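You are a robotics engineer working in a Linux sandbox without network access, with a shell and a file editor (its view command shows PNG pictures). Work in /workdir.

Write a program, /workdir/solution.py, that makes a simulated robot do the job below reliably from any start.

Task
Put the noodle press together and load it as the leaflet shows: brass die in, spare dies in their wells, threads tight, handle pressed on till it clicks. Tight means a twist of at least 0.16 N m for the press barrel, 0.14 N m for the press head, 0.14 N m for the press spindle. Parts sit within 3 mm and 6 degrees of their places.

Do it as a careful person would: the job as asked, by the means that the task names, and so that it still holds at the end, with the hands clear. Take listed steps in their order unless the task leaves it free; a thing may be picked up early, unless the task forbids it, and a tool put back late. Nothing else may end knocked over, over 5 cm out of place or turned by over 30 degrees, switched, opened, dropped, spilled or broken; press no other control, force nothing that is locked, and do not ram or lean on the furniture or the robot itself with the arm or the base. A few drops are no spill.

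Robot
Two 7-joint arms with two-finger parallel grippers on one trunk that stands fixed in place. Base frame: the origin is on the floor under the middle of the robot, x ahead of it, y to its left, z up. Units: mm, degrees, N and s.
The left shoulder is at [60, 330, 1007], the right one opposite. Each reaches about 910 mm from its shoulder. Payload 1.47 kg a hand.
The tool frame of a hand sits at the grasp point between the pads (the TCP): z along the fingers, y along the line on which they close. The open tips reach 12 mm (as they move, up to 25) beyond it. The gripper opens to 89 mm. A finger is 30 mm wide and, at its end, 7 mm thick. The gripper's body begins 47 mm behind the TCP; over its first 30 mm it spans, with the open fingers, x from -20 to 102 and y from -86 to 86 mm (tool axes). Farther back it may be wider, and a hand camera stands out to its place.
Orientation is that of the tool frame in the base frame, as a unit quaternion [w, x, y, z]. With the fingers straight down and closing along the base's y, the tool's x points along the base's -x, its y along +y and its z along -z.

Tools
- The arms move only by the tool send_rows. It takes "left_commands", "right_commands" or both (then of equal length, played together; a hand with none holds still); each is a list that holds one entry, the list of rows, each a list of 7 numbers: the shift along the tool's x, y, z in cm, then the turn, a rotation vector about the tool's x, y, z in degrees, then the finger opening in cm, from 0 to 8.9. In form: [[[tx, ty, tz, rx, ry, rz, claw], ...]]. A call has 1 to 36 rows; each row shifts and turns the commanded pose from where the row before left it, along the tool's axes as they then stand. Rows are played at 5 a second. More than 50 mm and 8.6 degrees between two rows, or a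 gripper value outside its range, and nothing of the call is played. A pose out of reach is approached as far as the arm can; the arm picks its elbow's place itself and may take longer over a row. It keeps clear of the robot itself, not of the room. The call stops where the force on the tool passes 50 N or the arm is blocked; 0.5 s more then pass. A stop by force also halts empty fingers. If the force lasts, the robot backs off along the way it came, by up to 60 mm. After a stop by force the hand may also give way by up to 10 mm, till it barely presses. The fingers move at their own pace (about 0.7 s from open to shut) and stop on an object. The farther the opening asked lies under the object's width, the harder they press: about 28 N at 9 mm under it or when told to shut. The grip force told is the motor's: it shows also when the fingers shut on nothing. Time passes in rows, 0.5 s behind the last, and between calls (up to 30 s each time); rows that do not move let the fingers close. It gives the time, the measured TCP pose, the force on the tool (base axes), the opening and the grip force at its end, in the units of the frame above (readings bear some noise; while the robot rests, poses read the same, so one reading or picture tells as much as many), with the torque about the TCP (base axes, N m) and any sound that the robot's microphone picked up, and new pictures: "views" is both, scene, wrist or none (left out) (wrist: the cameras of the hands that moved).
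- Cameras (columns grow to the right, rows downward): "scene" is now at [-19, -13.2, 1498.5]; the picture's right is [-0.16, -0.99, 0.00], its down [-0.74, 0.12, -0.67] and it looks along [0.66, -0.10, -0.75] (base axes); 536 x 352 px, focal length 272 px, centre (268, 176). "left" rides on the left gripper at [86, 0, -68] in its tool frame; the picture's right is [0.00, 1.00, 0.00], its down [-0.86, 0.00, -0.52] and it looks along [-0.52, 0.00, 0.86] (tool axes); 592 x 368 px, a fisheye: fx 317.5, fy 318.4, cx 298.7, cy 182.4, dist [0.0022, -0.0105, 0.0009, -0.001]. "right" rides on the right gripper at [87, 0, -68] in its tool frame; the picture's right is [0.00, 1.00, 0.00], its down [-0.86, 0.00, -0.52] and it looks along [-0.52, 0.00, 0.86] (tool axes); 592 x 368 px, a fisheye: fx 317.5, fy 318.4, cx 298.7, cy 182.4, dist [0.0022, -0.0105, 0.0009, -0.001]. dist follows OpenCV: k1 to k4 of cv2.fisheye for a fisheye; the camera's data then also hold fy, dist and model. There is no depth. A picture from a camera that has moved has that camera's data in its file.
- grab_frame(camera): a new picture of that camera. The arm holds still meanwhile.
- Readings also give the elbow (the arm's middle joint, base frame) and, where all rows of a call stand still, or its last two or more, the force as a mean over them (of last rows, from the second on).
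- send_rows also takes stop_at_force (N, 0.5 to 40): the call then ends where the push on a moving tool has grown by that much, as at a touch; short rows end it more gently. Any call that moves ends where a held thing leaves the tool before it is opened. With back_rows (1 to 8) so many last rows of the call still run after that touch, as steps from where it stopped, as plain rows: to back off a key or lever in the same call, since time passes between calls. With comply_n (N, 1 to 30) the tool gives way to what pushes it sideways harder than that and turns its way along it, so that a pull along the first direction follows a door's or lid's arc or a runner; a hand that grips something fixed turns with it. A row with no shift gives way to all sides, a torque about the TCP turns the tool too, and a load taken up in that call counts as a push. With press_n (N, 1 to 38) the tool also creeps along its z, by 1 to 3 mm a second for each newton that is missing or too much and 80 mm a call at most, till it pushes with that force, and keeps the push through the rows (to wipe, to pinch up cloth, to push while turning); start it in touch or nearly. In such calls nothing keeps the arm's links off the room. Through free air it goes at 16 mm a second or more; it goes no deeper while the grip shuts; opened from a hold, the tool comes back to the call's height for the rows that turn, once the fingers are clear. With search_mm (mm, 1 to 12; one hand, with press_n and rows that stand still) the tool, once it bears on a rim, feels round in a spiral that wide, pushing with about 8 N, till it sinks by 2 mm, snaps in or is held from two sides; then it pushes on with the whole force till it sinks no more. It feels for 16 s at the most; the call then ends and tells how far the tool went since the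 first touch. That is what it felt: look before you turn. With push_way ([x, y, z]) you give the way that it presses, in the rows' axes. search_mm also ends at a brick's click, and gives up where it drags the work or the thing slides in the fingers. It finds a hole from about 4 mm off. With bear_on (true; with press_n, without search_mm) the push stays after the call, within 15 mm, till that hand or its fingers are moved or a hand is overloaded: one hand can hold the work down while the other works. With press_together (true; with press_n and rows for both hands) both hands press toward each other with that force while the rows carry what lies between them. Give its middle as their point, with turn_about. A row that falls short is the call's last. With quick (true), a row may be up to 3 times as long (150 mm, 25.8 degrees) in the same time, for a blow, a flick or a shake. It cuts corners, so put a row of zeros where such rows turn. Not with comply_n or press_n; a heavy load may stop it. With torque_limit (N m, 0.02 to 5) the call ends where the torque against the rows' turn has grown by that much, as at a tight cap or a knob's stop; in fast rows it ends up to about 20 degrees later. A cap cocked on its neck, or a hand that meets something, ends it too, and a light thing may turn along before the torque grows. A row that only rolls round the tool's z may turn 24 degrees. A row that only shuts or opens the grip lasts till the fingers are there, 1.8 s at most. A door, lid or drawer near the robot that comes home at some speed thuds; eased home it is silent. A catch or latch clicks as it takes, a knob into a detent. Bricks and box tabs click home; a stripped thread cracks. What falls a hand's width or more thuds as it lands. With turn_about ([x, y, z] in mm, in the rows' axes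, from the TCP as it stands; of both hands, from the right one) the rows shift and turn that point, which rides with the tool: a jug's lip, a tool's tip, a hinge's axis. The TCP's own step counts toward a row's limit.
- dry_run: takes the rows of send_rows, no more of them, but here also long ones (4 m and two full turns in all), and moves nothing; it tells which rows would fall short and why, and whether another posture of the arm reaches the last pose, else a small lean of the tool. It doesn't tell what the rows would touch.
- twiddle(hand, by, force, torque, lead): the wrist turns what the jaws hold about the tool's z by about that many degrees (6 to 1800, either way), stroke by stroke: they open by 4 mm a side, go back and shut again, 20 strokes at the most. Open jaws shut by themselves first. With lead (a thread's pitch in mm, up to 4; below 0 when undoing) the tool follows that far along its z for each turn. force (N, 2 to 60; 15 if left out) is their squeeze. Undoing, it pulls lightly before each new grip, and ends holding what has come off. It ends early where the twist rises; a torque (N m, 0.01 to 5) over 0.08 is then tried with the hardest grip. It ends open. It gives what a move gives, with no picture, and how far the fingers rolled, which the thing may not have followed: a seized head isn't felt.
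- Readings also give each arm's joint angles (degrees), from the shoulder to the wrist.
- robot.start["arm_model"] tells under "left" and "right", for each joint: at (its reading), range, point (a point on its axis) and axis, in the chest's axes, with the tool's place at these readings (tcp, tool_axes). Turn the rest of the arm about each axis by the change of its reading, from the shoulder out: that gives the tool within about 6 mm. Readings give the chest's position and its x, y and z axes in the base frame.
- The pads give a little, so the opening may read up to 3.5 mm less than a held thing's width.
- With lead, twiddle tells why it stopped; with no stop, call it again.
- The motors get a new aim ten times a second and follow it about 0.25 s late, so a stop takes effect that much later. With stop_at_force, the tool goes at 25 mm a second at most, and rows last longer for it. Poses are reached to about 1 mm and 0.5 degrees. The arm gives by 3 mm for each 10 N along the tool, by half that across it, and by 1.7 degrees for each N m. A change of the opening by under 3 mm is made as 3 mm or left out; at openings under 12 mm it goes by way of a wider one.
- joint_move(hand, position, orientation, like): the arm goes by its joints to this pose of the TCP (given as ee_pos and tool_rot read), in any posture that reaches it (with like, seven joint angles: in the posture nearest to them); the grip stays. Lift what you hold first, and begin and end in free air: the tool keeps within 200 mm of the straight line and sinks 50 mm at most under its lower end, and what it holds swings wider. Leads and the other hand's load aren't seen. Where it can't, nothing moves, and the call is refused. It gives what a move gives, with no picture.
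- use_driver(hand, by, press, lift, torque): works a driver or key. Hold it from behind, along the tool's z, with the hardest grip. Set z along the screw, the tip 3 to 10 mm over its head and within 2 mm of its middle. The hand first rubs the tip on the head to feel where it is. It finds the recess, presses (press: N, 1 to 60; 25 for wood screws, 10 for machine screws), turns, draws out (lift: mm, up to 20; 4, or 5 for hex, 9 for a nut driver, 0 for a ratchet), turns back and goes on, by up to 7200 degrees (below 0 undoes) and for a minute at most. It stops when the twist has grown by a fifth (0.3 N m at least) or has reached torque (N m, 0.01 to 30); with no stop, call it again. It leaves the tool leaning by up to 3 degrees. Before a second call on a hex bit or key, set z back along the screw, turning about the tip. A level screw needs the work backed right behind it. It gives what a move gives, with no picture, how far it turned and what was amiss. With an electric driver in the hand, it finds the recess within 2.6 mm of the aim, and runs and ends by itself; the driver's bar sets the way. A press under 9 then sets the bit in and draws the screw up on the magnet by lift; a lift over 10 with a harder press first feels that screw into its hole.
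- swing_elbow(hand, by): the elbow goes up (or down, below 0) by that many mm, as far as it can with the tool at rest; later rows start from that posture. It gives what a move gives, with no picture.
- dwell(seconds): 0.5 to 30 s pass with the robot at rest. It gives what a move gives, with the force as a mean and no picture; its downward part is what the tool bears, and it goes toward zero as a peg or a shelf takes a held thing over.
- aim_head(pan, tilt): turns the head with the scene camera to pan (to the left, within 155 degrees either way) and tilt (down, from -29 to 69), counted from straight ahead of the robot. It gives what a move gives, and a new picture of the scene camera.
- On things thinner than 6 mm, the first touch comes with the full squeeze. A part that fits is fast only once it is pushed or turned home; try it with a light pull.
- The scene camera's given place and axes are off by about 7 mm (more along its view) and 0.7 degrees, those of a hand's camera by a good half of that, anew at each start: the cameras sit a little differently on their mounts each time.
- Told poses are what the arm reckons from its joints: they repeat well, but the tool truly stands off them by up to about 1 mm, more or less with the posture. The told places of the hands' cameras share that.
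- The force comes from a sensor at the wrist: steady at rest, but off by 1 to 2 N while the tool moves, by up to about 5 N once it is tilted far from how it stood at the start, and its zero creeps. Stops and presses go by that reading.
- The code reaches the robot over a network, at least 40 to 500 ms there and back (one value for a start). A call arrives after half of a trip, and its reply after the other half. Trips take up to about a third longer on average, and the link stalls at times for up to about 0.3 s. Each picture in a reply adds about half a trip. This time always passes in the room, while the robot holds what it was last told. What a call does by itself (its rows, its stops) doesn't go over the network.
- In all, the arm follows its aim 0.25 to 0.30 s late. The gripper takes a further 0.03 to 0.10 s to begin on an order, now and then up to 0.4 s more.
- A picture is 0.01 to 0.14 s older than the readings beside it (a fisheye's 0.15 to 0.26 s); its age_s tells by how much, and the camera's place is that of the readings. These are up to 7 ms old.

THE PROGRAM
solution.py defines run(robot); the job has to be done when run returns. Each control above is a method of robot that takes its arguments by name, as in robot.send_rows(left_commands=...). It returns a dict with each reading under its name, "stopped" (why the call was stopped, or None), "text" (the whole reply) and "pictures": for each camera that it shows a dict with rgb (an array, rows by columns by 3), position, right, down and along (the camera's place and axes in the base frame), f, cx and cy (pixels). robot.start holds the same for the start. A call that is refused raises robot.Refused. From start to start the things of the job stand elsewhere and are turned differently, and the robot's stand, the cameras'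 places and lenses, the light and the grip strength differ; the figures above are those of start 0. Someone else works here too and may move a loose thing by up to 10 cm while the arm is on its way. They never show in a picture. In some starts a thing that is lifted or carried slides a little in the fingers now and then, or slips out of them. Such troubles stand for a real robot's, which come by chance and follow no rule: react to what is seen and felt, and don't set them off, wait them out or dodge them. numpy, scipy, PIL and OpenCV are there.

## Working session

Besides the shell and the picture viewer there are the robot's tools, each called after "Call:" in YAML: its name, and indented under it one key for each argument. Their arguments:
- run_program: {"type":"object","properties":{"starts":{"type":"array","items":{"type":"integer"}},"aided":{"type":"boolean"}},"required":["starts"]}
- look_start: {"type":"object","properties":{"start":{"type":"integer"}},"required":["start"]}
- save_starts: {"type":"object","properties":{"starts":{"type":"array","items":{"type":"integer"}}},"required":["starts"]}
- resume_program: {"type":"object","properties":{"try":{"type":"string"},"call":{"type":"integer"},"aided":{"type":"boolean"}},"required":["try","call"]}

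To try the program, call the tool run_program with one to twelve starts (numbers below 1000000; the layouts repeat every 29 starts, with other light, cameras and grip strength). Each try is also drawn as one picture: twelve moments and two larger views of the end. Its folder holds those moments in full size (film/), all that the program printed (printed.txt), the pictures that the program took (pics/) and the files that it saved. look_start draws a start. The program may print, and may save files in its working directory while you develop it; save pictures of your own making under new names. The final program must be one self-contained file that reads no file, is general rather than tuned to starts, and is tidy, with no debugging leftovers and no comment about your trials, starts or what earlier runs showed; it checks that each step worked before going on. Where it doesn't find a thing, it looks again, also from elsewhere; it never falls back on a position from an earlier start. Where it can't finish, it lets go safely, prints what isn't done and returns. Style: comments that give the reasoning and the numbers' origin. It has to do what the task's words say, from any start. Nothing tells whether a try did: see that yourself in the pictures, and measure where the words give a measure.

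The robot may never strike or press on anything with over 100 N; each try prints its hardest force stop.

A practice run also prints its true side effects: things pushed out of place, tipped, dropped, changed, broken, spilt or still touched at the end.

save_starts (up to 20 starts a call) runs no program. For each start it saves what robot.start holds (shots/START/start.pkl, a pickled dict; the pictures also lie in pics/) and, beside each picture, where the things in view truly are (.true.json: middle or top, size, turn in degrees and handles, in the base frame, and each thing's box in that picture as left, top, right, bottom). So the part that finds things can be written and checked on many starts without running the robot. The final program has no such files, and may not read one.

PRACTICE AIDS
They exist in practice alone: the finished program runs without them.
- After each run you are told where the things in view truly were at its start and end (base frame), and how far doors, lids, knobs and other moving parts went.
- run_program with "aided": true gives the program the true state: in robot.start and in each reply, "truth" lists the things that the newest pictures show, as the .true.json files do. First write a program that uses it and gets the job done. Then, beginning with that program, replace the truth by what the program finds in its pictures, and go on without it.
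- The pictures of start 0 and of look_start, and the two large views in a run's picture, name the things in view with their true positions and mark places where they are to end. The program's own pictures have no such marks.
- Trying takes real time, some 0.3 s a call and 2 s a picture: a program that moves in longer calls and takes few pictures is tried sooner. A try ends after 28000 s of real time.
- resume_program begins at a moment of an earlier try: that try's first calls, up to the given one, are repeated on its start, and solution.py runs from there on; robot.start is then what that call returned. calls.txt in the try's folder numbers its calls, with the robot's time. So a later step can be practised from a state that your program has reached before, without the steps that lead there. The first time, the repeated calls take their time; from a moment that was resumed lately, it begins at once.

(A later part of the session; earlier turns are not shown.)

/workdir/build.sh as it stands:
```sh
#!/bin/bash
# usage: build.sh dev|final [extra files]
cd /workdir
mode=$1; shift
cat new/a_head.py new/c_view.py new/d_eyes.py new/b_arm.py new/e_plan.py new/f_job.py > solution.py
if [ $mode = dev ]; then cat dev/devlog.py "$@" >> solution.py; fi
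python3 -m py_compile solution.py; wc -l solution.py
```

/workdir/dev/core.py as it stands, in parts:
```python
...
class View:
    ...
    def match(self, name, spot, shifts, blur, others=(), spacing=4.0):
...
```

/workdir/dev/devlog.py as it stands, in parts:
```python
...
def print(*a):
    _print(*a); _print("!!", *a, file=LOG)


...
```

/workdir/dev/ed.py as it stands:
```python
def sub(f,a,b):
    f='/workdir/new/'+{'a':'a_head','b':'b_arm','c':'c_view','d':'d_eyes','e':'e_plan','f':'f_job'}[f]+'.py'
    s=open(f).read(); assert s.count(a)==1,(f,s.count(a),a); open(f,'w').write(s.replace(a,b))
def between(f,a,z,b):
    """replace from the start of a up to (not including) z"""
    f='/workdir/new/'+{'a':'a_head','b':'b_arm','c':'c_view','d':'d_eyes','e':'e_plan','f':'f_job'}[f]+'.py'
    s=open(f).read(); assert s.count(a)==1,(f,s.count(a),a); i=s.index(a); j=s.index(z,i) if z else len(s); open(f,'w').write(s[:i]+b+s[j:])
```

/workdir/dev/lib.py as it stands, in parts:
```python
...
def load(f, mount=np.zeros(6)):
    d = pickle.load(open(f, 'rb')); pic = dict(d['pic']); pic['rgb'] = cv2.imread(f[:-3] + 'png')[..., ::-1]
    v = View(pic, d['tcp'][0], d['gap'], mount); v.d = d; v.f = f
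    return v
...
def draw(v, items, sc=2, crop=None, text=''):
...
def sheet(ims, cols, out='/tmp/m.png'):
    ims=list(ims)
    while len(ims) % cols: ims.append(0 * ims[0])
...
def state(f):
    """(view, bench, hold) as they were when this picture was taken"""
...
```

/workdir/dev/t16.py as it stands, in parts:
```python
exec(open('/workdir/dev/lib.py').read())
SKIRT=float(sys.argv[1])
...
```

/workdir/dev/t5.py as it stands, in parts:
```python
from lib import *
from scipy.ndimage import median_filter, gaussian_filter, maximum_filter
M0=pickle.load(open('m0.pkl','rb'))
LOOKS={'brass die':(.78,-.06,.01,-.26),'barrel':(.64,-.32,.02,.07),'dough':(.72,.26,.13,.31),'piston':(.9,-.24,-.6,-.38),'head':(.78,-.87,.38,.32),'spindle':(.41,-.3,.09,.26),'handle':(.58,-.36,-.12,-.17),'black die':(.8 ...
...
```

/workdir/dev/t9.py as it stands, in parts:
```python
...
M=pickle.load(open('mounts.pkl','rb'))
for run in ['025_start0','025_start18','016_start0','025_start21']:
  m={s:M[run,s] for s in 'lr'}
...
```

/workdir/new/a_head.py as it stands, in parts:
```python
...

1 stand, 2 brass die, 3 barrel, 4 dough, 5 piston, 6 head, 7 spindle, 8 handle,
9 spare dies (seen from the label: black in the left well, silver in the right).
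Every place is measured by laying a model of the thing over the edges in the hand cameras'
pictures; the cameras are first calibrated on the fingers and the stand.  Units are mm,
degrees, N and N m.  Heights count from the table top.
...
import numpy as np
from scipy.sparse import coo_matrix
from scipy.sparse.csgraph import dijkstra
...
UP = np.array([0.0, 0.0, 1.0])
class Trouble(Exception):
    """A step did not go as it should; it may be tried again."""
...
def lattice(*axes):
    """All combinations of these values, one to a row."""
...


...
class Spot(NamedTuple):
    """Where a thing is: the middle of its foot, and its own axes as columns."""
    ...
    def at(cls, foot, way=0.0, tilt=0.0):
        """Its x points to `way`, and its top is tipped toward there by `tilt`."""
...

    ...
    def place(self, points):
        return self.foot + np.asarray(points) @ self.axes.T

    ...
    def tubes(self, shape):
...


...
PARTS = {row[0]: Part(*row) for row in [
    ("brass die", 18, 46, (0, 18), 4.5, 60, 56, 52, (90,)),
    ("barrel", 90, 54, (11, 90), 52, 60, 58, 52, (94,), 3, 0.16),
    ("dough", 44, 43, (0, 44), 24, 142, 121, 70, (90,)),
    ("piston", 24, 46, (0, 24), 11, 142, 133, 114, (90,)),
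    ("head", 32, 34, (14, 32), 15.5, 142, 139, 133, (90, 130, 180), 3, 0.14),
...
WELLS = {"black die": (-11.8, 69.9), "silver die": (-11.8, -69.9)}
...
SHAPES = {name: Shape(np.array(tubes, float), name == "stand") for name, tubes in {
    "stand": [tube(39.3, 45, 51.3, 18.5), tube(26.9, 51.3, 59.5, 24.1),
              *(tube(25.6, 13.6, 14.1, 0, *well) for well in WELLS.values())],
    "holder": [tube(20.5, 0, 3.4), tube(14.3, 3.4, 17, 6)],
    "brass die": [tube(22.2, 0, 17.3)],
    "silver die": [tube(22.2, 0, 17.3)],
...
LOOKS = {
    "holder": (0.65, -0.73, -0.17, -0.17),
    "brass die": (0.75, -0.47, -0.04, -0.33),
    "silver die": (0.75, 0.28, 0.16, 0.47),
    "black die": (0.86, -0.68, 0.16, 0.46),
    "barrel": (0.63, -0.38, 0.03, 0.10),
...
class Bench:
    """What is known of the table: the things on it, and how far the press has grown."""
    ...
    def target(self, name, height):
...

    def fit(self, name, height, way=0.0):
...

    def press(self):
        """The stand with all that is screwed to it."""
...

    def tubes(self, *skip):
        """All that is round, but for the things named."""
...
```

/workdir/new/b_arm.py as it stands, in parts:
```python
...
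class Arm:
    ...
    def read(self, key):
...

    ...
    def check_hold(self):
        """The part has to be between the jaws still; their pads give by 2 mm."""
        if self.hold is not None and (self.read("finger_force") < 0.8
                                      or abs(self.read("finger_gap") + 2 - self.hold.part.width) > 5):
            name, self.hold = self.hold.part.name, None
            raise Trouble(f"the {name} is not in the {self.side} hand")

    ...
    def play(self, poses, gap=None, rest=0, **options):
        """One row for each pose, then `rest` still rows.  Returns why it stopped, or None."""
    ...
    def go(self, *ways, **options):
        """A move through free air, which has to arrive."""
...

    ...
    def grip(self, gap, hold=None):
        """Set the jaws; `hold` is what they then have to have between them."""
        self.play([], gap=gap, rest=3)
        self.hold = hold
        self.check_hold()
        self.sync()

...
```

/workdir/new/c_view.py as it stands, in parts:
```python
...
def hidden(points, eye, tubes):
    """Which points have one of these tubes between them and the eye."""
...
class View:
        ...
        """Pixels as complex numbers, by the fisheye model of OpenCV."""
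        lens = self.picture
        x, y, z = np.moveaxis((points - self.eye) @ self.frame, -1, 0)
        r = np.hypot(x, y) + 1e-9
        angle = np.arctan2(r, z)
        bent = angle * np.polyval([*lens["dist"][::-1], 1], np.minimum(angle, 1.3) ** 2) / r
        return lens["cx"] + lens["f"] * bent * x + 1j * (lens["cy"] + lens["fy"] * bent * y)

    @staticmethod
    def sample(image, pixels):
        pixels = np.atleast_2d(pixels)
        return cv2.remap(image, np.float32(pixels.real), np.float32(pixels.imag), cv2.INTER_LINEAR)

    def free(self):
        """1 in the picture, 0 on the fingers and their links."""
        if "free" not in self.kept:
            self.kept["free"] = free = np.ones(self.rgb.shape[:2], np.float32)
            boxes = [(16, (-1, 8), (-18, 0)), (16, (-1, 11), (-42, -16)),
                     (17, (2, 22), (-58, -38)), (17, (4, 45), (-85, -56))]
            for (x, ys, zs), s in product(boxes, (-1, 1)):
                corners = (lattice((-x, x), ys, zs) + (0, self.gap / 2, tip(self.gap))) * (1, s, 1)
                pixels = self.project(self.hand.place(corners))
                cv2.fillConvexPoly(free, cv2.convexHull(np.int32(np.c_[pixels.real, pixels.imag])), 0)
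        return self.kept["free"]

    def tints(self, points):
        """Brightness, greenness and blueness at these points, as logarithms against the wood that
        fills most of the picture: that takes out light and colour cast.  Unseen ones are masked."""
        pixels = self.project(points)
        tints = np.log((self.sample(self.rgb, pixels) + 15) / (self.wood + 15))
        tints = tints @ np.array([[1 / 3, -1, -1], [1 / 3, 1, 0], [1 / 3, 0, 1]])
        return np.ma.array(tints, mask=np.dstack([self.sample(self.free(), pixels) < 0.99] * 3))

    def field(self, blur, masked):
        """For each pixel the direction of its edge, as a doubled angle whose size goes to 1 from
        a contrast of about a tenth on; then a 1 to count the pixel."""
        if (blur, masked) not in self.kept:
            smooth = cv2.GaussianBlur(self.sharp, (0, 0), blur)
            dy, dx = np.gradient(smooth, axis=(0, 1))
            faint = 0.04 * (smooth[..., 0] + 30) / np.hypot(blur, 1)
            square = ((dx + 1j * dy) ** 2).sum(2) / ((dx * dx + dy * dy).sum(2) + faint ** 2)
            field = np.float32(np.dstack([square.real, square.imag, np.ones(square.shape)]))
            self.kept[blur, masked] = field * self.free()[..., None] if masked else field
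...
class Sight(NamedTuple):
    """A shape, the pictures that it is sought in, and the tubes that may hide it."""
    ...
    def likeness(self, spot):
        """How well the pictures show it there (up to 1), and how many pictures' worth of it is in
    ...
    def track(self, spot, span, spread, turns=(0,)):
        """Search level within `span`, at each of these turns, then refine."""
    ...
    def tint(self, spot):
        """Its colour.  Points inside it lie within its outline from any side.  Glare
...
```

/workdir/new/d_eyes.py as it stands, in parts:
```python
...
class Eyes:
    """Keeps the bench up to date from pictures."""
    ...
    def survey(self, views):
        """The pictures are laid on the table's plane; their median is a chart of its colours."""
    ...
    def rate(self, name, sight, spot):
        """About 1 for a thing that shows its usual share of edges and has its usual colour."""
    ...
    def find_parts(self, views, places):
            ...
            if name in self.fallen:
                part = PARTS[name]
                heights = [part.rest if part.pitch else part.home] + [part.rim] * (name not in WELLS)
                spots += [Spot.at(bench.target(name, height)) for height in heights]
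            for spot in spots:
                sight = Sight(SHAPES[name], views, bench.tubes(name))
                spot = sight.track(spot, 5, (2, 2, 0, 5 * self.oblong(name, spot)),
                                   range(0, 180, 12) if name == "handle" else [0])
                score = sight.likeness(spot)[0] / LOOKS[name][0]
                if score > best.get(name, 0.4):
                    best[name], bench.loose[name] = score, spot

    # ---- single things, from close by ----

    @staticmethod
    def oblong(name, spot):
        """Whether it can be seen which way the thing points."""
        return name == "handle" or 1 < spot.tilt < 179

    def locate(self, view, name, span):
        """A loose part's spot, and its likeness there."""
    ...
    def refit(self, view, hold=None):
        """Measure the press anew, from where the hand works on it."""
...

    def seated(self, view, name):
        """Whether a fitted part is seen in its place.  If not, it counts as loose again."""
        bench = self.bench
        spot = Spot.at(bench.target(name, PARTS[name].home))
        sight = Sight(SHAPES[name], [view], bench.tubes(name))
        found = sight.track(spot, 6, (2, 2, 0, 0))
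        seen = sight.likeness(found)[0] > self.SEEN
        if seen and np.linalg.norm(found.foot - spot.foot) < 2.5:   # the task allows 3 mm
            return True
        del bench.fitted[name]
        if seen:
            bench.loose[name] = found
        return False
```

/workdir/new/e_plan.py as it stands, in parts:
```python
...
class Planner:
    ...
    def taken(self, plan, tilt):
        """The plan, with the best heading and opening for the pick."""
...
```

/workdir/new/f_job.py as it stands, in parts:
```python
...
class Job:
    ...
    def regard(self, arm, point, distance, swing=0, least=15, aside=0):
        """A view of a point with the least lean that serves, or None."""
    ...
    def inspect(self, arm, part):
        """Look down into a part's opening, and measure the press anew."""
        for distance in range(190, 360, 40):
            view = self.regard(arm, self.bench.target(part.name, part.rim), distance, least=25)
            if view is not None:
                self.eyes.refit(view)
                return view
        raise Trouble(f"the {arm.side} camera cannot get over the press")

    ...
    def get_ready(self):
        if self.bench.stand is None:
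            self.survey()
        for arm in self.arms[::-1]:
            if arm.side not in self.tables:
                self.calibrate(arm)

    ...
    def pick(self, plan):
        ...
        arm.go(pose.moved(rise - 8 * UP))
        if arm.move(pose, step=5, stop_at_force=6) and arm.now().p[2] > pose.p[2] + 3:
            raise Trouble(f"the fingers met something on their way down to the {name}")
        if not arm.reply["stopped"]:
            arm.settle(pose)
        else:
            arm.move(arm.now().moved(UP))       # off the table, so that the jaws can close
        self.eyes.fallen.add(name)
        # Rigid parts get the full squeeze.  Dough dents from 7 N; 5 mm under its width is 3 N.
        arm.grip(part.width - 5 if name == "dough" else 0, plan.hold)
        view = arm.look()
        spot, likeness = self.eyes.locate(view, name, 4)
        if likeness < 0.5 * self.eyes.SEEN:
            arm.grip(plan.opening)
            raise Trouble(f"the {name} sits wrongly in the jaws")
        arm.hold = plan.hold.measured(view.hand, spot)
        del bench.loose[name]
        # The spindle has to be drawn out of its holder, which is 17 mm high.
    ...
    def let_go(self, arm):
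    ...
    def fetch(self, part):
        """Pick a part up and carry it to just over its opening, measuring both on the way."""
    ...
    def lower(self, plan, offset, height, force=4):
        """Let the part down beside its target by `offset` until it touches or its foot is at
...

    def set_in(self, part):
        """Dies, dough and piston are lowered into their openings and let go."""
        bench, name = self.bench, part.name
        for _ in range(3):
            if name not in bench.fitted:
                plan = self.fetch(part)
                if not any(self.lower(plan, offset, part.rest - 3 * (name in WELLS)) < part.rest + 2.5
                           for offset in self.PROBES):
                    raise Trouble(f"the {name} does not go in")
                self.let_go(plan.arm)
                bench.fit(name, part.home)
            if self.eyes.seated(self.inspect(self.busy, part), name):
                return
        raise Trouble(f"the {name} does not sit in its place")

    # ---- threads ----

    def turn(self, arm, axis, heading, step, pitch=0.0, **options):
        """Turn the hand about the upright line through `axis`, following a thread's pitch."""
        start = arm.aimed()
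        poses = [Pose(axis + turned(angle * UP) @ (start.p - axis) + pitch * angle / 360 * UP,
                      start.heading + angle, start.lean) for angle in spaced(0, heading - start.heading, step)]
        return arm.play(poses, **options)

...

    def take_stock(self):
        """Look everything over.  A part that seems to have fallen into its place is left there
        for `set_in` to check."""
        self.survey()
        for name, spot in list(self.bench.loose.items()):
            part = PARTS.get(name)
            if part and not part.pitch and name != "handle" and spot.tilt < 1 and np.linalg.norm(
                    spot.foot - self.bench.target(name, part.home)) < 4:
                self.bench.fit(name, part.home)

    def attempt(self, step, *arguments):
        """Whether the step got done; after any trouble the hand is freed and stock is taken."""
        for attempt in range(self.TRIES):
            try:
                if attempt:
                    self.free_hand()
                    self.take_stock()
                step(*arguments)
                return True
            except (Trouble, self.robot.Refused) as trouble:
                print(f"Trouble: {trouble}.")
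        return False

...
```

```bash
cd /workdir/runs; awk '/plan dough/{p=1} /plan piston/{p=0} p' 030_start25/log.txt | grep -v "^     [^d]" | cut -c1-160; grep -h "seated\|tighten zero" 030_start*/log.txt | cut -c1-150
```

```text
* plan dough right lean10 tilt0 take10 foot[-7.8  0.0 49.5] put[709.5 -48.9 905.8] h23 l10 sw0 real243
   TRUTH MOVED barrel [711.0, -49.0, 838.0] [711.0, -49.0, 832.0] 0
* v031_r_pick_dough locate lk0.55 err[-0.2  1.5 -0.4]
* v032_r_pick_dough locate lk0.55 err[-0.1  1.2 -0.4]
 pick<fetch t250 r n1 h10 l10 d[-0.7  0.2  0.5] F[-0.3 -0.2 -0.1] Tz0.00 g60.0/0  
 pick<fetch t252 r n6 h10 l10 d[ 0.2  0.6 -0.5] F[-0.1 -0.4 -0.4] Tz0.01 g60.0/0  
 pick<fetch t253 r n1 h10 l10 d[ 0.3 -0.4  0.8] F[-0.2  0.0 -0.1] Tz0.01 g60.0/0  
 pick<fetch t254 r n1 h10 l10 d[-0.4  0.2 -0.4] F[-0.5  0.0  0.3] Tz-0.01 g60.0/0  
 pick<fetch t255 r n0 h10 l10 d[-0.2  0.2  0.1] F[-0.3 -0.2  0.9] Tz0.00 g38.8/2  
* v033_r_pick_dough locate lk0.38 err[-0.9  2.0 -0.4]
 pick<fetch t257 r n3 h10 l10 d[ 0.1 -0.3 -0.8] F[-0.4 -0.2 -0.8] Tz-0.01 g38.8/2 foot21.2  
!! Trouble: the dough is not in the right hand.
 free_hand t260 r n0 h16 l10 d[ 0.1 -0.3  0.0] F[-0.0 -0.1 -0.0] Tz-0.01 g50.0/0  
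 free_hand t262 r n5 h16 l10 d[-0.1  0.1  0.1] F[-0.3 -0.2  0.2] Tz0.00 g50.0/0  
   TRUTH MOVED dough [690.0, -250.0, 757.0] [686.0, -221.0, 757.0] 0
* v041_l_survey_ survey stand [710.9 -47.9 734.6] err[-0.1  1.1 -0.4] leaflet [ 904.0 -114.0  734.6]
     dough [ 685.7 -221.0  734.6] t0 err[-0.3  0.0 -0.4] [6s]
* plan dough right lean10 tilt0 take10 foot[-7.8  0.0 49.5] put[710.1 -48.3 905.8] h23 l10 sw0 real285
* v042_r_pick_dough locate lk0.56 err[-0.5  0.7 -0.4]
* v043_r_pick_dough locate lk0.63 err[-0.4  0.8 -0.4]
 pick<fetch t297 r n1 h10 l10 d[0.2 0.7 0.0] F[-0.1 -0.3  0.2] Tz0.01 g60.0/0  
 pick<fetch t299 r n6 h10 l10 d[ 0.4 -0.8  0.1] F[-0.2 -0.1 -0.1] Tz0.00 g60.0/0  
 pick<fetch t300 r n1 h10 l10 d[-0.6  0.6  0.3] F[ 0.0 -0.4  0.1] Tz0.01 g60.0/0  
 pick<fetch t301 r n1 h10 l10 d[ 0.5 -0.3  0.2] F[-0.3 -0.1  0.0] Tz0.00 g60.0/0  
 pick<fetch t302 r n0 h10 l10 d[0.0 0.0 0.0] F[-0.2 -0.2  0.5] Tz0.00 g40.4/0  the held thing left the tool; the commanded pose  
!! Trouble: the dough is not in the right hand.
 free_hand t304 r n0 h10 l10 d[0.0 0.0 0.0] F[-0.4 -0.2  0.4] Tz0.00 g52.4/0  
 free_hand t306 r n5 h10 l10 d[-0.0 -0.4  0.0] F[-0.4 -0.4  0.0] Tz0.01 g52.4/0  
* v051_l_survey_ survey stand [710.9 -47.8 734.6] err[-0.1  1.2 -0.4] leaflet [ 904.0 -123.0  734.6]
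     dough [ 686.9 -221.0  734.6] t0 err[-0.1  1.0 -0.4]
* plan dough right lean10 tilt0 take10 foot[-7.8  0.0 49.5] put[710.0 -48.2 905.8] h23 l10 sw0 real322
* v052_r_pick_dough locate lk0.57 err[-0.6  1.7 -0.4]
* v053_r_pick_dough locate lk0.66 err[-0.4  1.5 -0.4]
 pick<fetch t338 r n1 h10 l10 d[0.1 0.2 0.2] F[-0.4  0.0 -0.1] Tz0.00 g59.6/0  
 pick<fetch t340 r n6 h10 l10 d[ 0.3 -0.8  0.3] F[-0.3 -0.3 -0.1] Tz0.01 g59.6/0  
 pick<fetch t341 r n1 h10 l10 d[0.3 0.3 0.3] F[-0.7 -0.2  0.2] Tz0.01 g59.6/0  
 pick<fetch t342 r n1 h10 l10 d[-0.5  0.4 -0.5] F[-0.2 -0.4  0.3] Tz0.01 g59.6/0  
 pick<fetch t344 r n0 h10 l10 d[-0.4  0.4 -0.2] F[-0.3 -0.0  0.6] Tz0.00 g38.4/2  
* v054_r_pick_dough locate lk0.40 err[-0.3  2.4 -0.4]
 pick<fetch t346 r n3 h9 l10 d[ 0.0 -0.3 -0.4] F[-0.1 -0.3 -0.8] Tz0.00 g38.4/2 foot21.6  
* v055_r_fetch_dough slide lk0.30 by[0.0 0.0 0.0] err[-0.1  0.9  0.1]
* v055_r_fetch_dough refit lk0.66 err[-0.7  1.2 -0.4]
 fetch<set_in t350 r n4 h23 l10 d[0.1 0.8 0.4] F[-0.1 -0.1 -0.4] Tz0.00 g38.4/2 foot162.3  
 lower<set_in t352 r n2 h23 l9 d[-0.3 -0.4 -0.6] F[-0.3  0.0 -0.9] Tz-0.01 g38.4/2 foot146.4  
 lower<set_in t352 r n1 h23 l10 d[-0.1  0.4  0.4] F[-0.5 -0.4 -0.6] Tz0.00 g38.4/2 foot147.4  
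 lower<set_in t354 r n1 h24 l10 d[ 0.1 -0.0 -0.2] F[ 0.0 -0.2 -0.9] Tz0.01 g38.4/2 foot146.8  
 lower<set_in t358 r n18 h24 l10 d[ 0.2  0.4 -0.3] F[-0.6  0.1 -0.5] Tz-0.01 g38.4/3 foot120.7  
 let_go<set_in t359 r n0 h24 l10 d[ 0.2  0.4 -0.2] F[-0.6  0.1  0.1] Tz-0.01 g55.2/0 foot120.8  
 let_go<set_in t361 r n3 h23 l10 d[-0.2 -0.7 -0.5] F[-0.2 -0.2  0.5] Tz0.00 g55.2/0  
* v056_r_regard_dough refit lk0.63 err[-0.6  1.5 -0.4]
* v056_r_regard_dough seated True lk0.49 true [712.0, -50.0, 827.0] 0 stand [711.0, -49.0, 765.0]
* v039_l_regard_brass_die seated True lk0.80 true [734.0, -59.0, 796.0] 0 stand [733.0, -60.0, 765.0]
* tighten zero -0.04 barrel 0.262 [6s]
* v049_r_regard_dough seated False lk0.53 true [733.0, -61.0, 827.0] 0 stand [733.0, -59.0, 765.0]
* v060_l_regard_dough seated False lk0.54 true [733.0, -61.0, 827.0] 0 stand [733.0, -59.0, 765.0]
* v071_l_regard_dough seated False lk0.56 true [733.0, -61.0, 827.0] 0 stand [733.0, -59.0, 765.0]
* v082_l_regard_dough seated False lk0.51 true [733.0, -61.0, 827.0] 0 stand [733.0, -59.0, 765.0]
* v093_r_regard_dough seated False lk0.54 true [733.0, -61.0, 827.0] 0 stand [733.0, -59.0, 765.0]
* v104_l_regard_dough seated False lk0.52 true [733.0, -61.0, 827.0] 0 stand [733.0, -59.0, 765.0]
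* v115_l_regard_dough seated False lk0.56 true [733.0, -61.0, 827.0] 0 stand [733.0, -59.0, 765.0]
* v125_l_regard_dough seated False lk0.54 true [733.0, -61.0, 827.0] 0 stand [733.0, -59.0, 765.0]
* v132_l_regard_black_die seated True lk0.75 true [730.0, 12.0, 757.0] 0 stand [733.0, -59.0, 765.0]
* v138_r_regard_silver_die seated True lk0.85 true [713.0, -128.0, 757.0] 0 stand [733.0, -59.0, 765.0]
* v025_r_regard_brass_die seated True lk0.83 true [765.0, -48.0, 796.0] 0 stand [765.0, -48.0, 765.0]
* tighten zero -0.01 barrel 0.284 [16s]
* v035_r_regard_dough seated False lk0.61 true [765.0, -46.0, 827.0] 0 stand [766.0, -48.0, 765.0]
* v046_r_regard_dough seated True lk0.64 true [765.0, -46.0, 827.0] 0 stand [766.0, -48.0, 765.0]
* v051_r_regard_piston seated True lk0.81 true [766.0, -49.0, 861.0] 0 stand [766.0, -48.0, 765.0]
* tighten zero -0.02 head 0.232 [17s]
* tighten zero 0.00 spindle 0.234 [33s]
* tighten zero -0.04 spindle 0.234
* v083_l_regard_black_die seated True lk0.74 true [736.0, 17.0, 757.0] 0 stand [765.0, -48.0, 765.0]
* v089_r_regard_silver_die seated True lk0.85 true [771.0, -120.0, 757.0] 0 stand [765.0, -48.0, 765.0]
* v025_l_regard_brass_die seated True lk0.66 true [711.0, -48.0, 796.0] 0 stand [711.0, -49.0, 765.0]
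* tighten zero 0.01 barrel 0.300 [11s]
* v056_r_regard_dough seated True lk0.49 true [712.0, -50.0, 827.0] 0 stand [711.0, -49.0, 765.0]
* v061_r_regard_piston seated True lk0.82 true [712.0, -49.0, 861.0] 0 stand [711.0, -49.0, 765.0]
* tighten zero 0.01 head 0.232 [14s]
* tighten zero 0.00 spindle 0.230 [26s]
* tighten zero 0.05 spindle 0.230
* v081_l_regard_black_die seated True lk0.77 true [703.0, 23.0, 757.0] 0 stand [711.0, -49.0, 765.0]
* v087_r_regard_silver_die seated True lk0.82 true [696.0, -119.0, 757.0] 0 stand [711.0, -49.0, 765.0]
* v025_l_regard_brass_die seated True lk0.81 true [691.0, -53.0, 796.0] 0 stand [691.0, -54.0, 765.0]
* tighten zero 0.00 barrel 0.271 [12s]
* v035_r_regard_dough seated False lk0.57 true [690.0, -55.0, 827.0] 0 stand [691.0, -54.0, 765.0]
* v046_l_regard_dough seated False lk0.58 true [690.0, -55.0, 827.0] 0 stand [691.0, -54.0, 765.0]
* v057_l_regard_dough seated True lk0.56 true [690.0, -55.0, 827.0] 0 stand [691.0, -54.0, 765.0]
* v072_r_regard_piston seated True lk0.81 true [692.0, -53.0, 861.0] 0 stand [691.0, -54.0, 765.0]
* tighten zero 0.01 head 0.230 [9s]
* tighten zero -0.03 spindle 0.230 [38s]
* tighten zero -0.04 spindle 0.230
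* v092_l_regard_black_die seated True lk0.76 true [673.0, 15.0, 757.0] 0 stand [691.0, -54.0, 765.0]
* v098_r_regard_silver_die seated True lk0.85 true [685.0, -125.0, 757.0] 0 stand [691.0, -54.0, 765.0]
```

```bash
cd /workdir; export OMP_NUM_THREADS=1 OPENBLAS_NUM_THREADS=1; cat > dev/t17.py <<'E'
exec(open('/workdir/dev/lib.py').read())
ims=[]
def test(f,name,tag):
    v,b,h=state(f); Eyes(b).refit(v); b.fitted.pop(name,None); p=PARTS[name]
    spot=Spot.at(b.target(name,p.home)); S=Sight(SHAPES[name],[v],b.tubes(name)); fo=S.track(spot,6,(2,2,0,0))
    top=fo.place(lattice(np.linspace(-12,12,7),np.linspace(-12,12,7),[p.height-1])); top=top[~hidden(top,v.eye,b.tubes(name))]
    t=np.ma.median(v.tints(top)[0],axis=0)
    print(f'{tag:8s}{name:11s} lk{S.likeness(fo)[0]:.2f} off{np.linalg.norm(fo.foot-spot.foot):.1f} top{t.data} n{len(top)} tint{S.tint(fo)} rate{Eyes(b).rate(name,S,fo):.2f}')
    if '_start21' in f or '_start25' in f: ims.append(draw(v,[(name,fo,b.tubes(name))],2,300,tag))
for r in ('21','25','18','4'):
    fs=sorted(glob.glob(f'/workdir/runs/030_start{r}/v*.pkl'))
    g=lambda s:[f for f in fs if s in f]
    test(g('calibrate')[-2],'brass die','absent')
    test(g('regard_brass')[0],'brass die','there') if g('regard_brass') else 0
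    test(g('regard_dough')[0],'dough','there'); test(g('regard_dough')[0],'piston','absent')
    if g('regard_piston'): test(g('regard_piston')[0],'piston','there')
    for n in WELLS:
        x=g('regard_'+n.replace(' ','_')); test(x[0],n,'absent'); test(x[-1],n,'there')
sheet(ims,6)
E
sed -i 's/g(.calibrate.)\[-2\]/g("regard_.pkl")[-2]/' dev/t17.py; python3 dev/t17.py | sort -k2,2 -k1,1
```

```text
there   black die   lk0.74 off1.3 top[-0.52  0.15  0.45] n49 tint[-0.51  0.15  0.45] rate0.78
there   black die   lk0.75 off1.5 top[-0.36  0.1   0.4 ] n49 tint[-0.34  0.1   0.41] rate0.70
there   black die   lk0.76 off0.8 top[-0.43  0.14  0.43] n49 tint[-0.43  0.14  0.42] rate0.76
there   black die   lk0.77 off1.9 top[-0.44  0.13  0.44] n49 tint[-0.44  0.13  0.44] rate0.78
there   brass die   lk0.66 off1.1 top[0.3  0.15 0.47] n49 tint[0.3  0.15 0.47] rate-0.11
there   brass die   lk0.80 off1.4 top[0.48 0.16 0.22] n49 tint[0.48 0.16 0.24] rate0.16
there   brass die   lk0.81 off1.2 top[0.33 0.17 0.1 ] n49 tint[0.33 0.17 0.09] rate0.32
there   brass die   lk0.83 off0.8 top[ 0.32  0.03 -0.28] n49 tint[ 0.32  0.03 -0.25] rate0.55
there   dough       lk0.49 off0.7 top[-0.24  0.11  0.25] n49 tint[-0.22  0.12  0.25] rate0.48
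there   dough       lk0.53 off2.6 top[-0.33  0.11  0.28] n49 tint[-0.31  0.11  0.28] rate0.50
there   dough       lk0.57 off2.6 top[-0.38  0.11  0.29] n49 tint[-0.35  0.11  0.29] rate0.53
there   dough       lk0.61 off2.6 top[-0.53  0.11  0.3 ] n49 tint[-0.49  0.11  0.3 ] rate0.49
there   piston      lk0.81 off1.9 top[-0.25 -0.48 -0.24] n49 tint[-0.24 -0.49 -0.23] rate0.63
there   piston      lk0.81 off1.9 top[-0.29 -0.58 -0.34] n49 tint[-0.29 -0.58 -0.34] rate0.75
there   piston      lk0.82 off1.7 top[-0.13 -0.37 -0.13] n49 tint[-0.13 -0.37 -0.13] rate0.50
there   silver die  lk0.82 off1.2 top[0.41 0.17 0.53] n49 tint[0.41 0.17 0.53] rate0.91
there   silver die  lk0.85 off0.8 top[0.66 0.11 0.44] n49 tint[0.67 0.11 0.44] rate0.78
there   silver die  lk0.85 off1.2 top[0.57 0.14 0.41] n49 tint[0.56 0.14 0.41] rate0.83
there   silver die  lk0.85 off1.3 top[0.57 0.16 0.47] n49 tint[0.57 0.15 0.47] rate0.84
absent  black die   lk0.59 off0.7 top[-0.22  0.43  0.6 ] n49 tint[-0.22  0.43  0.6 ] rate0.33
absent  black die   lk0.64 off3.5 top[-0.3   0.5   0.65] n49 tint[-0.28  0.48  0.64] rate0.37
absent  black die   lk0.66 off0.7 top[-0.12  0.34  0.52] n49 tint[-0.11  0.34  0.52] rate0.45
absent  black die   lk0.67 off0.8 top[-0.03  0.27  0.48] n49 tint[-0.02  0.27  0.47] rate0.46
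absent  brass die   lk0.80 off3.4 top[-1.06  0.35  0.44] n49 tint[-1.05  0.32  0.44] rate0.02
absent  brass die   lk0.81 off3.5 top[-0.97  0.41  0.54] n49 tint[-0.98  0.41  0.56] rate-0.12
absent  brass die   lk0.82 off3.2 top[-1.    0.5   0.61] n49 tint[-1.    0.5   0.61] rate-0.22
absent  brass die   lk0.85 off1.9 top[-0.72  0.41  0.58] n49 tint[-0.71  0.39  0.58] rate-0.11
absent  piston      lk0.38 off3.2 top[-0.24  0.11  0.25] n49 tint[-0.23  0.11  0.25] rate-0.53
absent  piston      lk0.40 off2.5 top[-0.36  0.1   0.28] n49 tint[-0.32  0.1   0.28] rate-0.52
absent  piston      lk0.40 off2.8 top[-0.36  0.11  0.28] n49 tint[-0.34  0.11  0.28] rate-0.53
absent  piston      lk0.46 off2.9 top[-0.51  0.11  0.3 ] n49 tint[-0.48  0.11  0.3 ] rate-0.47
absent  silver die  lk0.65 off0.8 top[-0.14  0.36  0.45] n49 tint[-0.13  0.36  0.45] rate0.55
absent  silver die  lk0.65 off2.4 top[-0.15  0.34  0.51] n49 tint[-0.13  0.33  0.5 ] rate0.57
absent  silver die  lk0.71 off0.8 top[0.03 0.21 0.36] n49 tint[0.03 0.2  0.35] rate0.75
absent  silver die  lk0.71 off1.2 top[-0.11  0.28  0.4 ] n49 tint[-0.09  0.29  0.4 ] rate0.69
```

View /tmp/m.png

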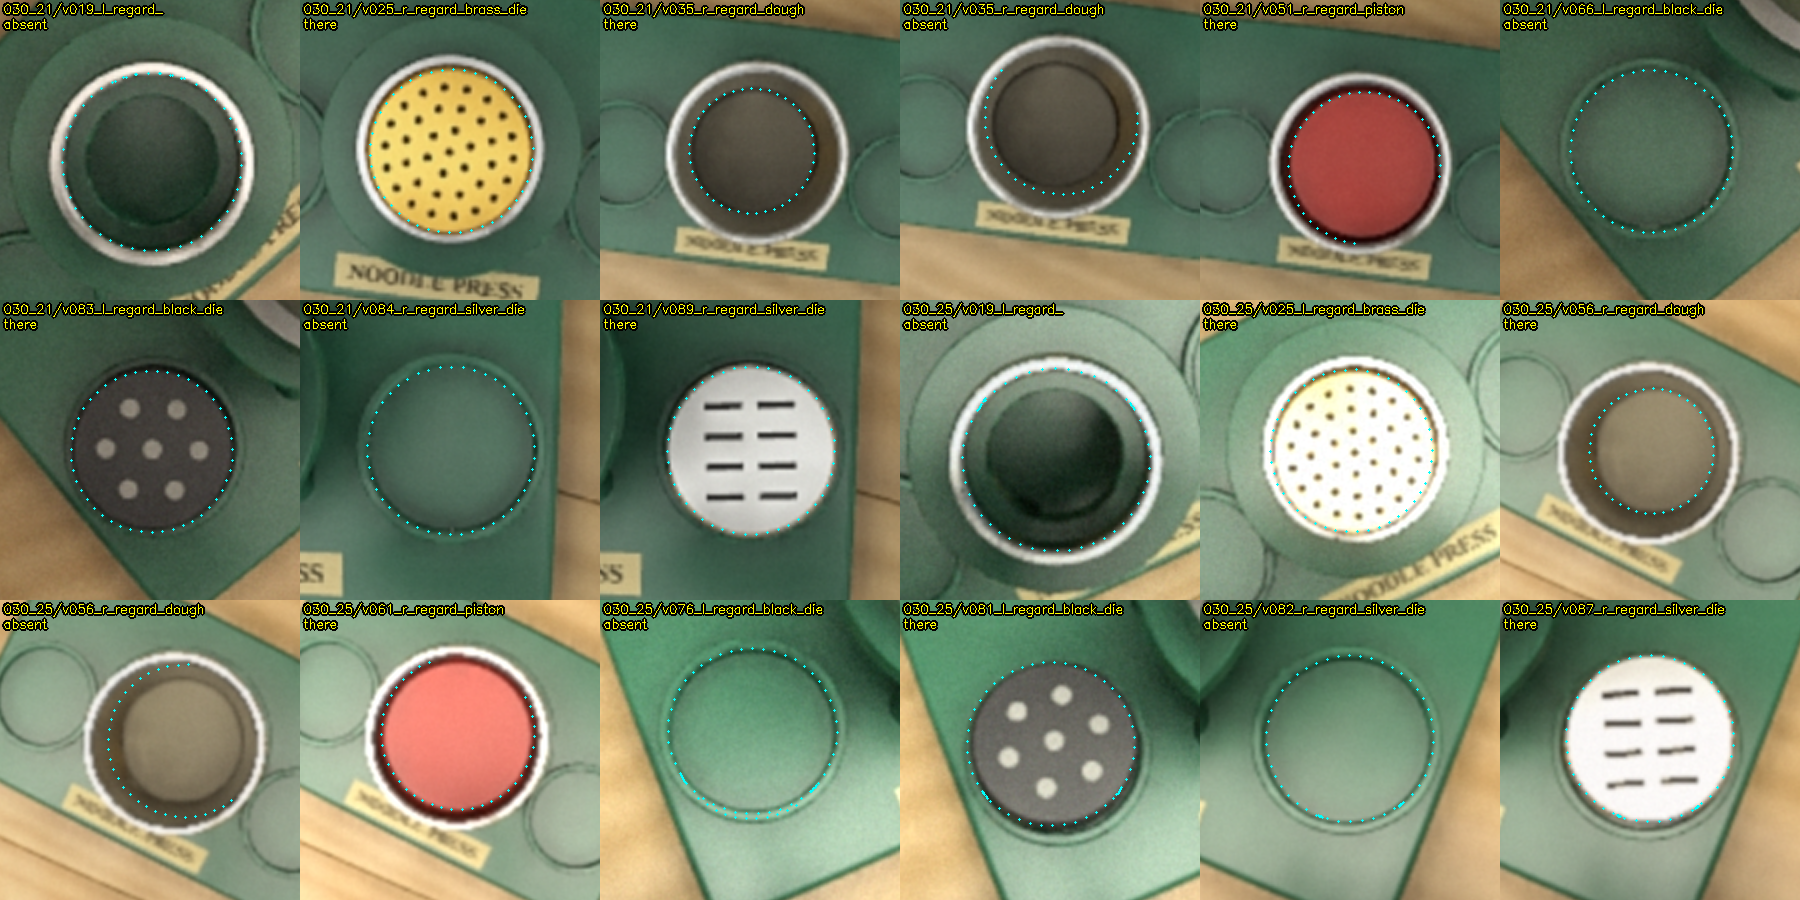

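```bash
cd /workdir; export OMP_NUM_THREADS=1 OPENBLAS_NUM_THREADS=1; python3 - <<'E'
exec(open('dev/ed.py').read())
between('d','    def seated(self',None,'''    @staticmethod
    def face(view, top):
        """How spotted and how red the surface round this point is."""
        steps = np.arange(-13, 13.1, 0.5)
        tints = view.tints(top + lattice(steps, steps, [0]).reshape(len(steps), -1, 3)).data
        light = cv2.GaussianBlur(tints[..., 0], (0, 0), 1.5)
        return np.std(light - cv2.GaussianBlur(light, (0, 0), 6)), -np.median(tints[..., 1])

    def seated(self, view, name):
        """Whether a part is seen in its place.  An empty opening is as round as the part, so its
        face has to tell: dies have holes, the piston is red, and the dough is neither."""
        bench, part = self.bench, PARTS[name]
        bench.fitted.pop(name, None)
        spot = Spot.at(bench.target(name, part.home))
        sight = Sight(SHAPES[name], [view], bench.tubes(name))
        found = sight.track(spot, 6, (2, 2, 0, 0))
        spotted, red = self.face(view, found.foot + part.height * UP)
        if (sight.likeness(found)[0] < 0.5 * LOOKS[name][0]
                or (spotted > 0.025, red > 0.15) != (name.endswith("die"), name == "piston")):
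            return False
        # Tubes centre their parts; a shallow well may not.  The task allows 3 mm.
        if name in WELLS and np.linalg.norm(found.foot - spot.foot) > 2.5:
            bench.loose[name] = found
            return False
        bench.fit(name, part.home)
        return True
''')
between('d','''                score = sight.likeness(spot)[0] / LOOKS[name][0]
                if score > best.get(name, 0.4):''','    # ---- single things','''                score = self.rate(name, sight, spot)
                if score > best.get(name, 0.2):
                    best[name], bench.loose[name] = score, spot

''')
between('f','    def set_in(self, part):','    # ---- threads','''    def set_in(self, part):
        """Dies, dough and piston are lowered into their openings and let go."""
        bench, name = self.bench, part.name
        # One that has fallen and is not seen lying about may have fallen into its place.
        if name in bench.loose and np.linalg.norm(bench.loose[name].foot - bench.target(name, part.home)) < 6:
            del bench.loose[name]
        for _ in range(3):
            if name in bench.loose:
                plan = self.fetch(part)
                if not any(self.lower(plan, offset, part.rest - 3 * (name in WELLS)) < part.rest + 2.5
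                           for offset in self.PROBES):
                    raise Trouble(f"the {name} does not go in")
                self.let_go(plan.arm)
                bench.fit(name, part.home)
            if self.eyes.seated(self.inspect(self.busy, part), name):
                return
            if name not in bench.loose:
                self.eyes.fallen.add(name)
                break
        raise Trouble(f"the {name} is not in its place")

''')
between('f','    def take_stock(self):','    def attempt','')
sub('f','self.take_stock()','self.survey()')
sub('f','the hand is freed and stock is taken.','the hand is freed and the table looked over.')
sub('f','# Rigid parts get the full squeeze.  Dough dents from 7 N; 5 mm under its width is 3 N.\n        arm.grip(part.width - 5 if','# Rigid parts get the full squeeze.  Dough dents from 7 N; 6 mm under its width is 3 N.\n        arm.grip(part.width - 6 if')
sub('b','''        self.play([], gap=gap, rest=3)
        self.hold''','''        if self.play([], gap=gap, rest=3):      # a soft part can end the call before the jaws are there
            self.play([], gap=gap, rest=3)
        self.hold''')
sub('b','''        """The part has to be between the jaws still; their pads give by 2 mm."""
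        if self.hold is not None and (self.read("finger_force") < 0.8
                                      or abs(self.read("finger_gap") + 2 - self.hold.part.width) > 5):''','''        """The part has to be between the jaws.  Their pads give by 2 mm, and dough by 6."""
        if self.hold is not None and (self.read("finger_force") < 0.8
                                      or abs(self.read("finger_gap") + 2.5 - self.hold.part.width) > 5.5):''')
s=open('dev/t17.py').read()
s=s.replace("print(f'{tag:8s}","print(f'{tag:8s}{name:11s} face{np.round(Eyes.face(v,fo.foot+p.height*UP),3).tolist()}'); (f'{tag:8s}").replace("    test(g('regard_dough')[0],'dough','there')","    test(g('screw_on_barrel')[0],'dough','absent');test(g('regard_dough')[0],'dough','there')")
open('dev/t17.py','w').write(s)
E
python3 dev/t17.py | sort -k2,2 -k1,1; cat > /tmp/a.py <<'E'
exec(open('/workdir/dev/lib.py').read())
for run in ['029_start0','030_start21','030_start25','030_start18','030_start4']:
    fs=sorted(glob.glob(f'/workdir/runs/{run}/v*survey*.pkl'))[:8]
    last=pickle.load(open(sorted(glob.glob(f'/workdir/runs/{run}/v*.pkl'))[-1],'rb'))
    V=[load(f,last['mounts'][0 if '_l_' in f else 1]) for f in fs]
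    b=Bench(); E=Eyes(b); E.survey(V)
    sp=b.loose['spindle']; print(run,len(b.loose),'spindle',round(E.rate('spindle',Sight(SHAPES['spindle'],V,b.tubes('spindle')),sp),2),{n[:6]:round(float(E.rate(n,Sight(SHAPES[n],V,b.tubes(n)),s)),2) for n,s in b.loose.items()})
E
python3 /tmp/a.py
```

```text
there   black die   face[0.106, -0.098]
there   black die   face[0.114, -0.139]
there   black die   face[0.144, -0.134]
there   black die   face[0.149, -0.15]
there   brass die   face[0.079, -0.149]
there   brass die   face[0.122, -0.164]
there   brass die   face[0.124, -0.17]
there   brass die   face[0.152, -0.026]
there   dough       face[0.014, -0.113]
there   dough       face[0.015, -0.105]
there   dough       face[0.016, -0.113]
there   dough       face[0.017, -0.113]
there   piston      face[0.006, 0.367]
there   piston      face[0.007, 0.58]
there   piston      face[0.008, 0.488]
there   silver die  face[0.135, -0.17]
there   silver die  face[0.202, -0.136]
there   silver die  face[0.207, -0.156]
there   silver die  face[0.211, -0.113]
absent  black die   face[0.012, -0.339]
absent  black die   face[0.012, -0.431]
absent  black die   face[0.013, -0.499]
absent  black die   face[0.014, -0.272]
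absent  brass die   face[0.048, -0.409]
absent  brass die   face[0.092, -0.504]
absent  brass die   face[0.099, -0.331]
absent  brass die   face[0.102, -0.418]
absent  dough       face[0.069, 0.027]
absent  dough       face[0.108, 0.022]
absent  dough       face[0.108, 0.041]
absent  dough       face[0.152, 0.042]
absent  piston      face[0.023, -0.112]
absent  piston      face[0.036, -0.105]
absent  piston      face[0.038, -0.113]
absent  piston      face[0.044, -0.113]
absent  silver die  face[0.011, -0.285]
absent  silver die  face[0.013, -0.336]
absent  silver die  face[0.014, -0.205]
absent  silver die  face[0.014, -0.361]
029_start0 10 spindle 0.81 {'black ': 0.98, 'piston': 0.97, 'dough': 0.96, 'brass ': 0.96, 'head': 0.94, 'handle': 0.94, 'barrel': 0.92, 'holder': 0.97, 'silver': 0.81, 'spindl': 0.81}
030_start21 10 spindle 0.91 {'black ': 0.99, 'dough': 0.97, 'head': 0.97, 'silver': 0.96, 'brass ': 0.93, 'handle': 0.87, 'piston': 0.83, 'holder': 0.87, 'barrel': 0.64, 'spindl': 0.91}
030_start25 10 spindle 0.93 {'dough': 0.99, 'head': 0.96, 'holder': 0.97, 'handle': 0.93, 'barrel': 0.93, 'black ': 0.92, 'piston': 0.92, 'brass ': 0.84, 'silver': 0.77, 'spindl': 0.93}
030_start18 10 spindle 0.96 {'head': 0.99, 'brass ': 0.98, 'black ': 0.98, 'silver': 0.94, 'dough': 0.93, 'handle': 0.93, 'piston': 0.89, 'barrel': 0.87, 'holder': 0.92, 'spindl': 0.96}
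030_start4 10 spindle 0.93 {'head': 0.99, 'black ': 0.96, 'barrel': 0.95, 'brass ': 0.95, 'handle': 0.93, 'silver': 0.93, 'holder': 0.94, 'dough': 0.76, 'piston': 0.75, 'spindl': 0.93}
```

```bash
cd /workdir; export OMP_NUM_THREADS=1 OPENBLAS_NUM_THREADS=1; python3 - <<'E'
exec(open('dev/ed.py').read())
sub('d','np.std(light - cv2.GaussianBlur(light, (0, 0), 6))','np.std(light - median_filter(light, 19))')
sub('a','from scipy.sparse import coo','from scipy.ndimage import median_filter\nfrom scipy.sparse import coo')
E
python3 dev/t17.py | sort -k2,2 -k1,1 | awk '{printf "%s | ", $0; if (NR%4==0) print ""}'
```

```text
there   black die   face[0.12, -0.098] | there   black die   face[0.129, -0.139] | there   black die   face[0.16, -0.134] | there   black die   face[0.167, -0.15] | 
there   brass die   face[0.083, -0.149] | there   brass die   face[0.129, -0.164] | there   brass die   face[0.13, -0.17] | there   brass die   face[0.16, -0.026] | 
there   dough       face[0.013, -0.105] | there   dough       face[0.013, -0.113] | there   dough       face[0.014, -0.113] | there   dough       face[0.015, -0.113] | 
there   piston      face[0.005, 0.367] | there   piston      face[0.007, 0.58] | there   piston      face[0.008, 0.488] | there   silver die  face[0.151, -0.17] | 
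there   silver die  face[0.228, -0.136] | there   silver die  face[0.232, -0.156] | there   silver die  face[0.233, -0.113] | absent  black die   face[0.01, -0.339] | 
absent  black die   face[0.011, -0.431] | absent  black die   face[0.012, -0.272] | absent  black die   face[0.012, -0.499] | absent  brass die   face[0.048, -0.409] | 
absent  brass die   face[0.093, -0.504] | absent  brass die   face[0.094, -0.331] | absent  brass die   face[0.107, -0.418] | absent  dough       face[0.061, 0.027] | 
absent  dough       face[0.103, 0.041] | absent  dough       face[0.125, 0.022] | absent  dough       face[0.138, 0.042] | absent  piston      face[0.025, -0.112] | 
absent  piston      face[0.03, -0.105] | absent  piston      face[0.036, -0.113] | absent  piston      face[0.047, -0.113] | absent  silver die  face[0.01, -0.285] | 
absent  silver die  face[0.011, -0.336] | absent  silver die  face[0.012, -0.361] | absent  silver die  face[0.013, -0.205] | 
```

```bash
cd /workdir; export OMP_NUM_THREADS=1 OPENBLAS_NUM_THREADS=1; python3 - <<'E'
exec(open('dev/ed.py').read())
sub('d','np.std(light - median_filter(light, 19))','np.std(light - cv2.GaussianBlur(light, (0, 0), 6))')
sub('a','from scipy.ndimage import median_filter\n','')
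sub('d','''        if (sight.likeness(found)[0] < 0.5 * LOOKS[name][0]
                or (spotted > 0.025, red > 0.15) != (name.endswith("die"), name == "piston")):''','''        if (sight.likeness(found)[0] < 0.5 * LOOKS[name][0] or red < -0.3
                or (spotted > 0.038, red > 0.1) != (name.endswith("die"), name == "piston")):''')
sub('d','''face has to tell: dies have holes, the piston is red, and the dough is neither."""''','''face has to tell: dies have holes, the piston is red, and none is green like the stand.
        The bounds lie about midway between the faces that they tell apart."""''')
sub('f','''        for distance in range(190, 360, 40):
            view = self.regard(arm, self.bench.target(part.name, part.rim), distance, least=25)''','''        least = (35, 25, 15)[self.surveys % 3]      # after trouble, with the glare elsewhere
        for distance in range(190, 360, 40):
            view = self.regard(arm, self.bench.target(part.name, part.rim), distance, 0, least)''')
E
./build.sh dev; cd runs; grep -h "^\* v\|^!!" 030_start{21,25,4}/log.txt | grep -v "survey\|seated" | python3 -c "
import sys,re,collections,numpy as np
D=collections.defaultdict(list)
for l in sys.stdin:
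    m=re.match(r'\* v\d+_\w_(\S+) (\w+) lk(\S+) .*?err\[(.*?)\]',l)
    if m and float(m[3])>.1: D[m[2],m[1]].append([float(m[3]),*map(float,m[4].split())])
for k in sorted(D):
    a=np.array(D[k]); print(k,len(a),'lk min %.2f'%a[:,0].min(),'xy max %.1f'%np.hypot(a[:,1],a[:,2]).max(),'z %.1f'%np.abs(a[:,3]).max())
"
```

```text
1729 solution.py
('locate', 'pick_barrel') 9 lk min 0.54 xy max 1.3 z 0.4
('locate', 'pick_black_die') 12 lk min 0.51 xy max 2.7 z 0.4
('locate', 'pick_brass_die') 9 lk min 0.55 xy max 1.1 z 0.4
('locate', 'pick_dough') 20 lk min 0.29 xy max 2.6 z 0.4
('locate', 'pick_handle') 9 lk min 0.47 xy max 1.6 z 0.4
('locate', 'pick_head') 9 lk min 0.60 xy max 1.2 z 0.4
('locate', 'pick_piston') 10 lk min 0.66 xy max 1.1 z 0.4
('locate', 'pick_silver_die') 9 lk min 0.51 xy max 2.2 z 0.4
('locate', 'pick_spindle') 9 lk min 0.48 xy max 1.2 z 0.4
('refit', 'fetch_barrel') 3 lk min 0.61 xy max 1.0 z 0.4
('refit', 'fetch_black_die') 3 lk min 0.50 xy max 2.3 z 0.4
('refit', 'fetch_brass_die') 3 lk min 0.69 xy max 0.9 z 0.4
('refit', 'fetch_dough') 3 lk min 0.65 xy max 1.4 z 0.4
('refit', 'fetch_handle') 3 lk min 0.31 xy max 2.9 z 0.4
('refit', 'fetch_head') 3 lk min 0.61 xy max 1.1 z 0.4
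('refit', 'fetch_piston') 3 lk min 0.64 xy max 1.3 z 0.4
('refit', 'fetch_silver_die') 3 lk min 0.49 xy max 1.6 z 0.4
('refit', 'fetch_spindle') 3 lk min 0.61 xy max 1.3 z 0.4
('refit', 'regard_black_die') 7 lk min 0.57 xy max 1.1 z 0.4
('refit', 'regard_brass_die') 3 lk min 0.64 xy max 1.3 z 0.4
('refit', 'regard_dough') 6 lk min 0.63 xy max 1.6 z 0.4
('refit', 'regard_piston') 3 lk min 0.63 xy max 1.9 z 0.4
('refit', 'regard_silver_die') 6 lk min 0.58 xy max 1.6 z 0.4
('refit', 'screw_on_barrel') 3 lk min 0.58 xy max 1.2 z 0.4
('refit', 'screw_on_head') 3 lk min 0.57 xy max 0.6 z 0.4
('refit', 'screw_on_spindle') 3 lk min 0.57 xy max 1.4 z 0.4
('slide', 'fetch_barrel') 3 lk min 0.52 xy max 0.7 z 0.9
('slide', 'fetch_black_die') 3 lk min 0.46 xy max 1.6 z 0.8
('slide', 'fetch_brass_die') 3 lk min 0.62 xy max 0.9 z 1.0
('slide', 'fetch_dough') 3 lk min 0.28 xy max 1.9 z 3.3
('slide', 'fetch_handle') 3 lk min 0.51 xy max 1.0 z 0.6
('slide', 'fetch_head') 3 lk min 0.54 xy max 0.9 z 2.0
('slide', 'fetch_piston') 3 lk min 0.68 xy max 1.3 z 0.8
('slide', 'fetch_silver_die') 3 lk min 0.61 xy max 2.3 z 0.9
('slide', 'fetch_spindle') 3 lk min 0.43 xy max 0.7 z 0.6
```

```bash
cd /workdir; export OMP_NUM_THREADS=1 OPENBLAS_NUM_THREADS=1; grep -h "fetch_handle refit\|fetch_dough slide\|fetch_head slide" runs/030_start*/log.txt runs/029*/log.txt; cat > /tmp/a.py <<'E'
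exec(open('/workdir/dev/lib.py').read())
ims=[]
for f in sorted(glob.glob('/workdir/runs/030_start*/v*fetch_handle.pkl')+glob.glob('/workdir/runs/029_start*/v*fetch_handle.pkl')):
    v,b,h=state(f)
    o=h.spot(v.hand).tubes(SHAPES['handle'])
    ims.append(draw(v,[(b.press(),b.stand,np.vstack([o,b.tubes('stand')]))],1.3))
sheet(ims,2)
E
python3 /tmp/a.py
```

```text
* v048_r_fetch_dough slide lk0.28 by[0.0 0.0 0.0] err[-0.3  0.6  0.4]
* v034_r_fetch_dough slide lk0.43 by[-1.2 -0.0  3.4] err[-1.7 -0.9 -3.3]
* v055_r_fetch_head slide lk0.55 by[-0.6  0.0  1.4] err[-0.0 -0.8 -2.0]
* v065_r_fetch_handle refit lk0.40 err[ 0.2  0.3 -0.3]
* v055_r_fetch_dough slide lk0.30 by[0.0 0.0 0.0] err[-0.1  0.9  0.1]
* v065_l_fetch_head slide lk0.57 by[0.0 0.0 0.0] err[-0.8  0.4 -1.0]
* v075_r_fetch_handle refit lk0.31 err[-0.7  2.8 -0.4]
* v034_r_fetch_dough slide lk0.28 by[0.0 0.0 0.0] err[ 0.6 -0.4  0.6]
* v076_l_fetch_head slide lk0.54 by[0.0 0.0 0.0] err[ 0.4 -0.4 -0.3]
* v086_r_fetch_handle refit lk0.55 err[ 0.4 -0.0  0.2]
* v034_r_fetch_dough slide lk0.34 by[0.0 0.0 0.0] err[-0.1  1.0  0.8]
* v044_l_fetch_head slide lk0.62 by[0.0 0.0 0.0] err[-0.1 -0.8  0.0]
* v064_r_fetch_handle refit lk0.49 err[-0.3  1.4  0.4]
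```

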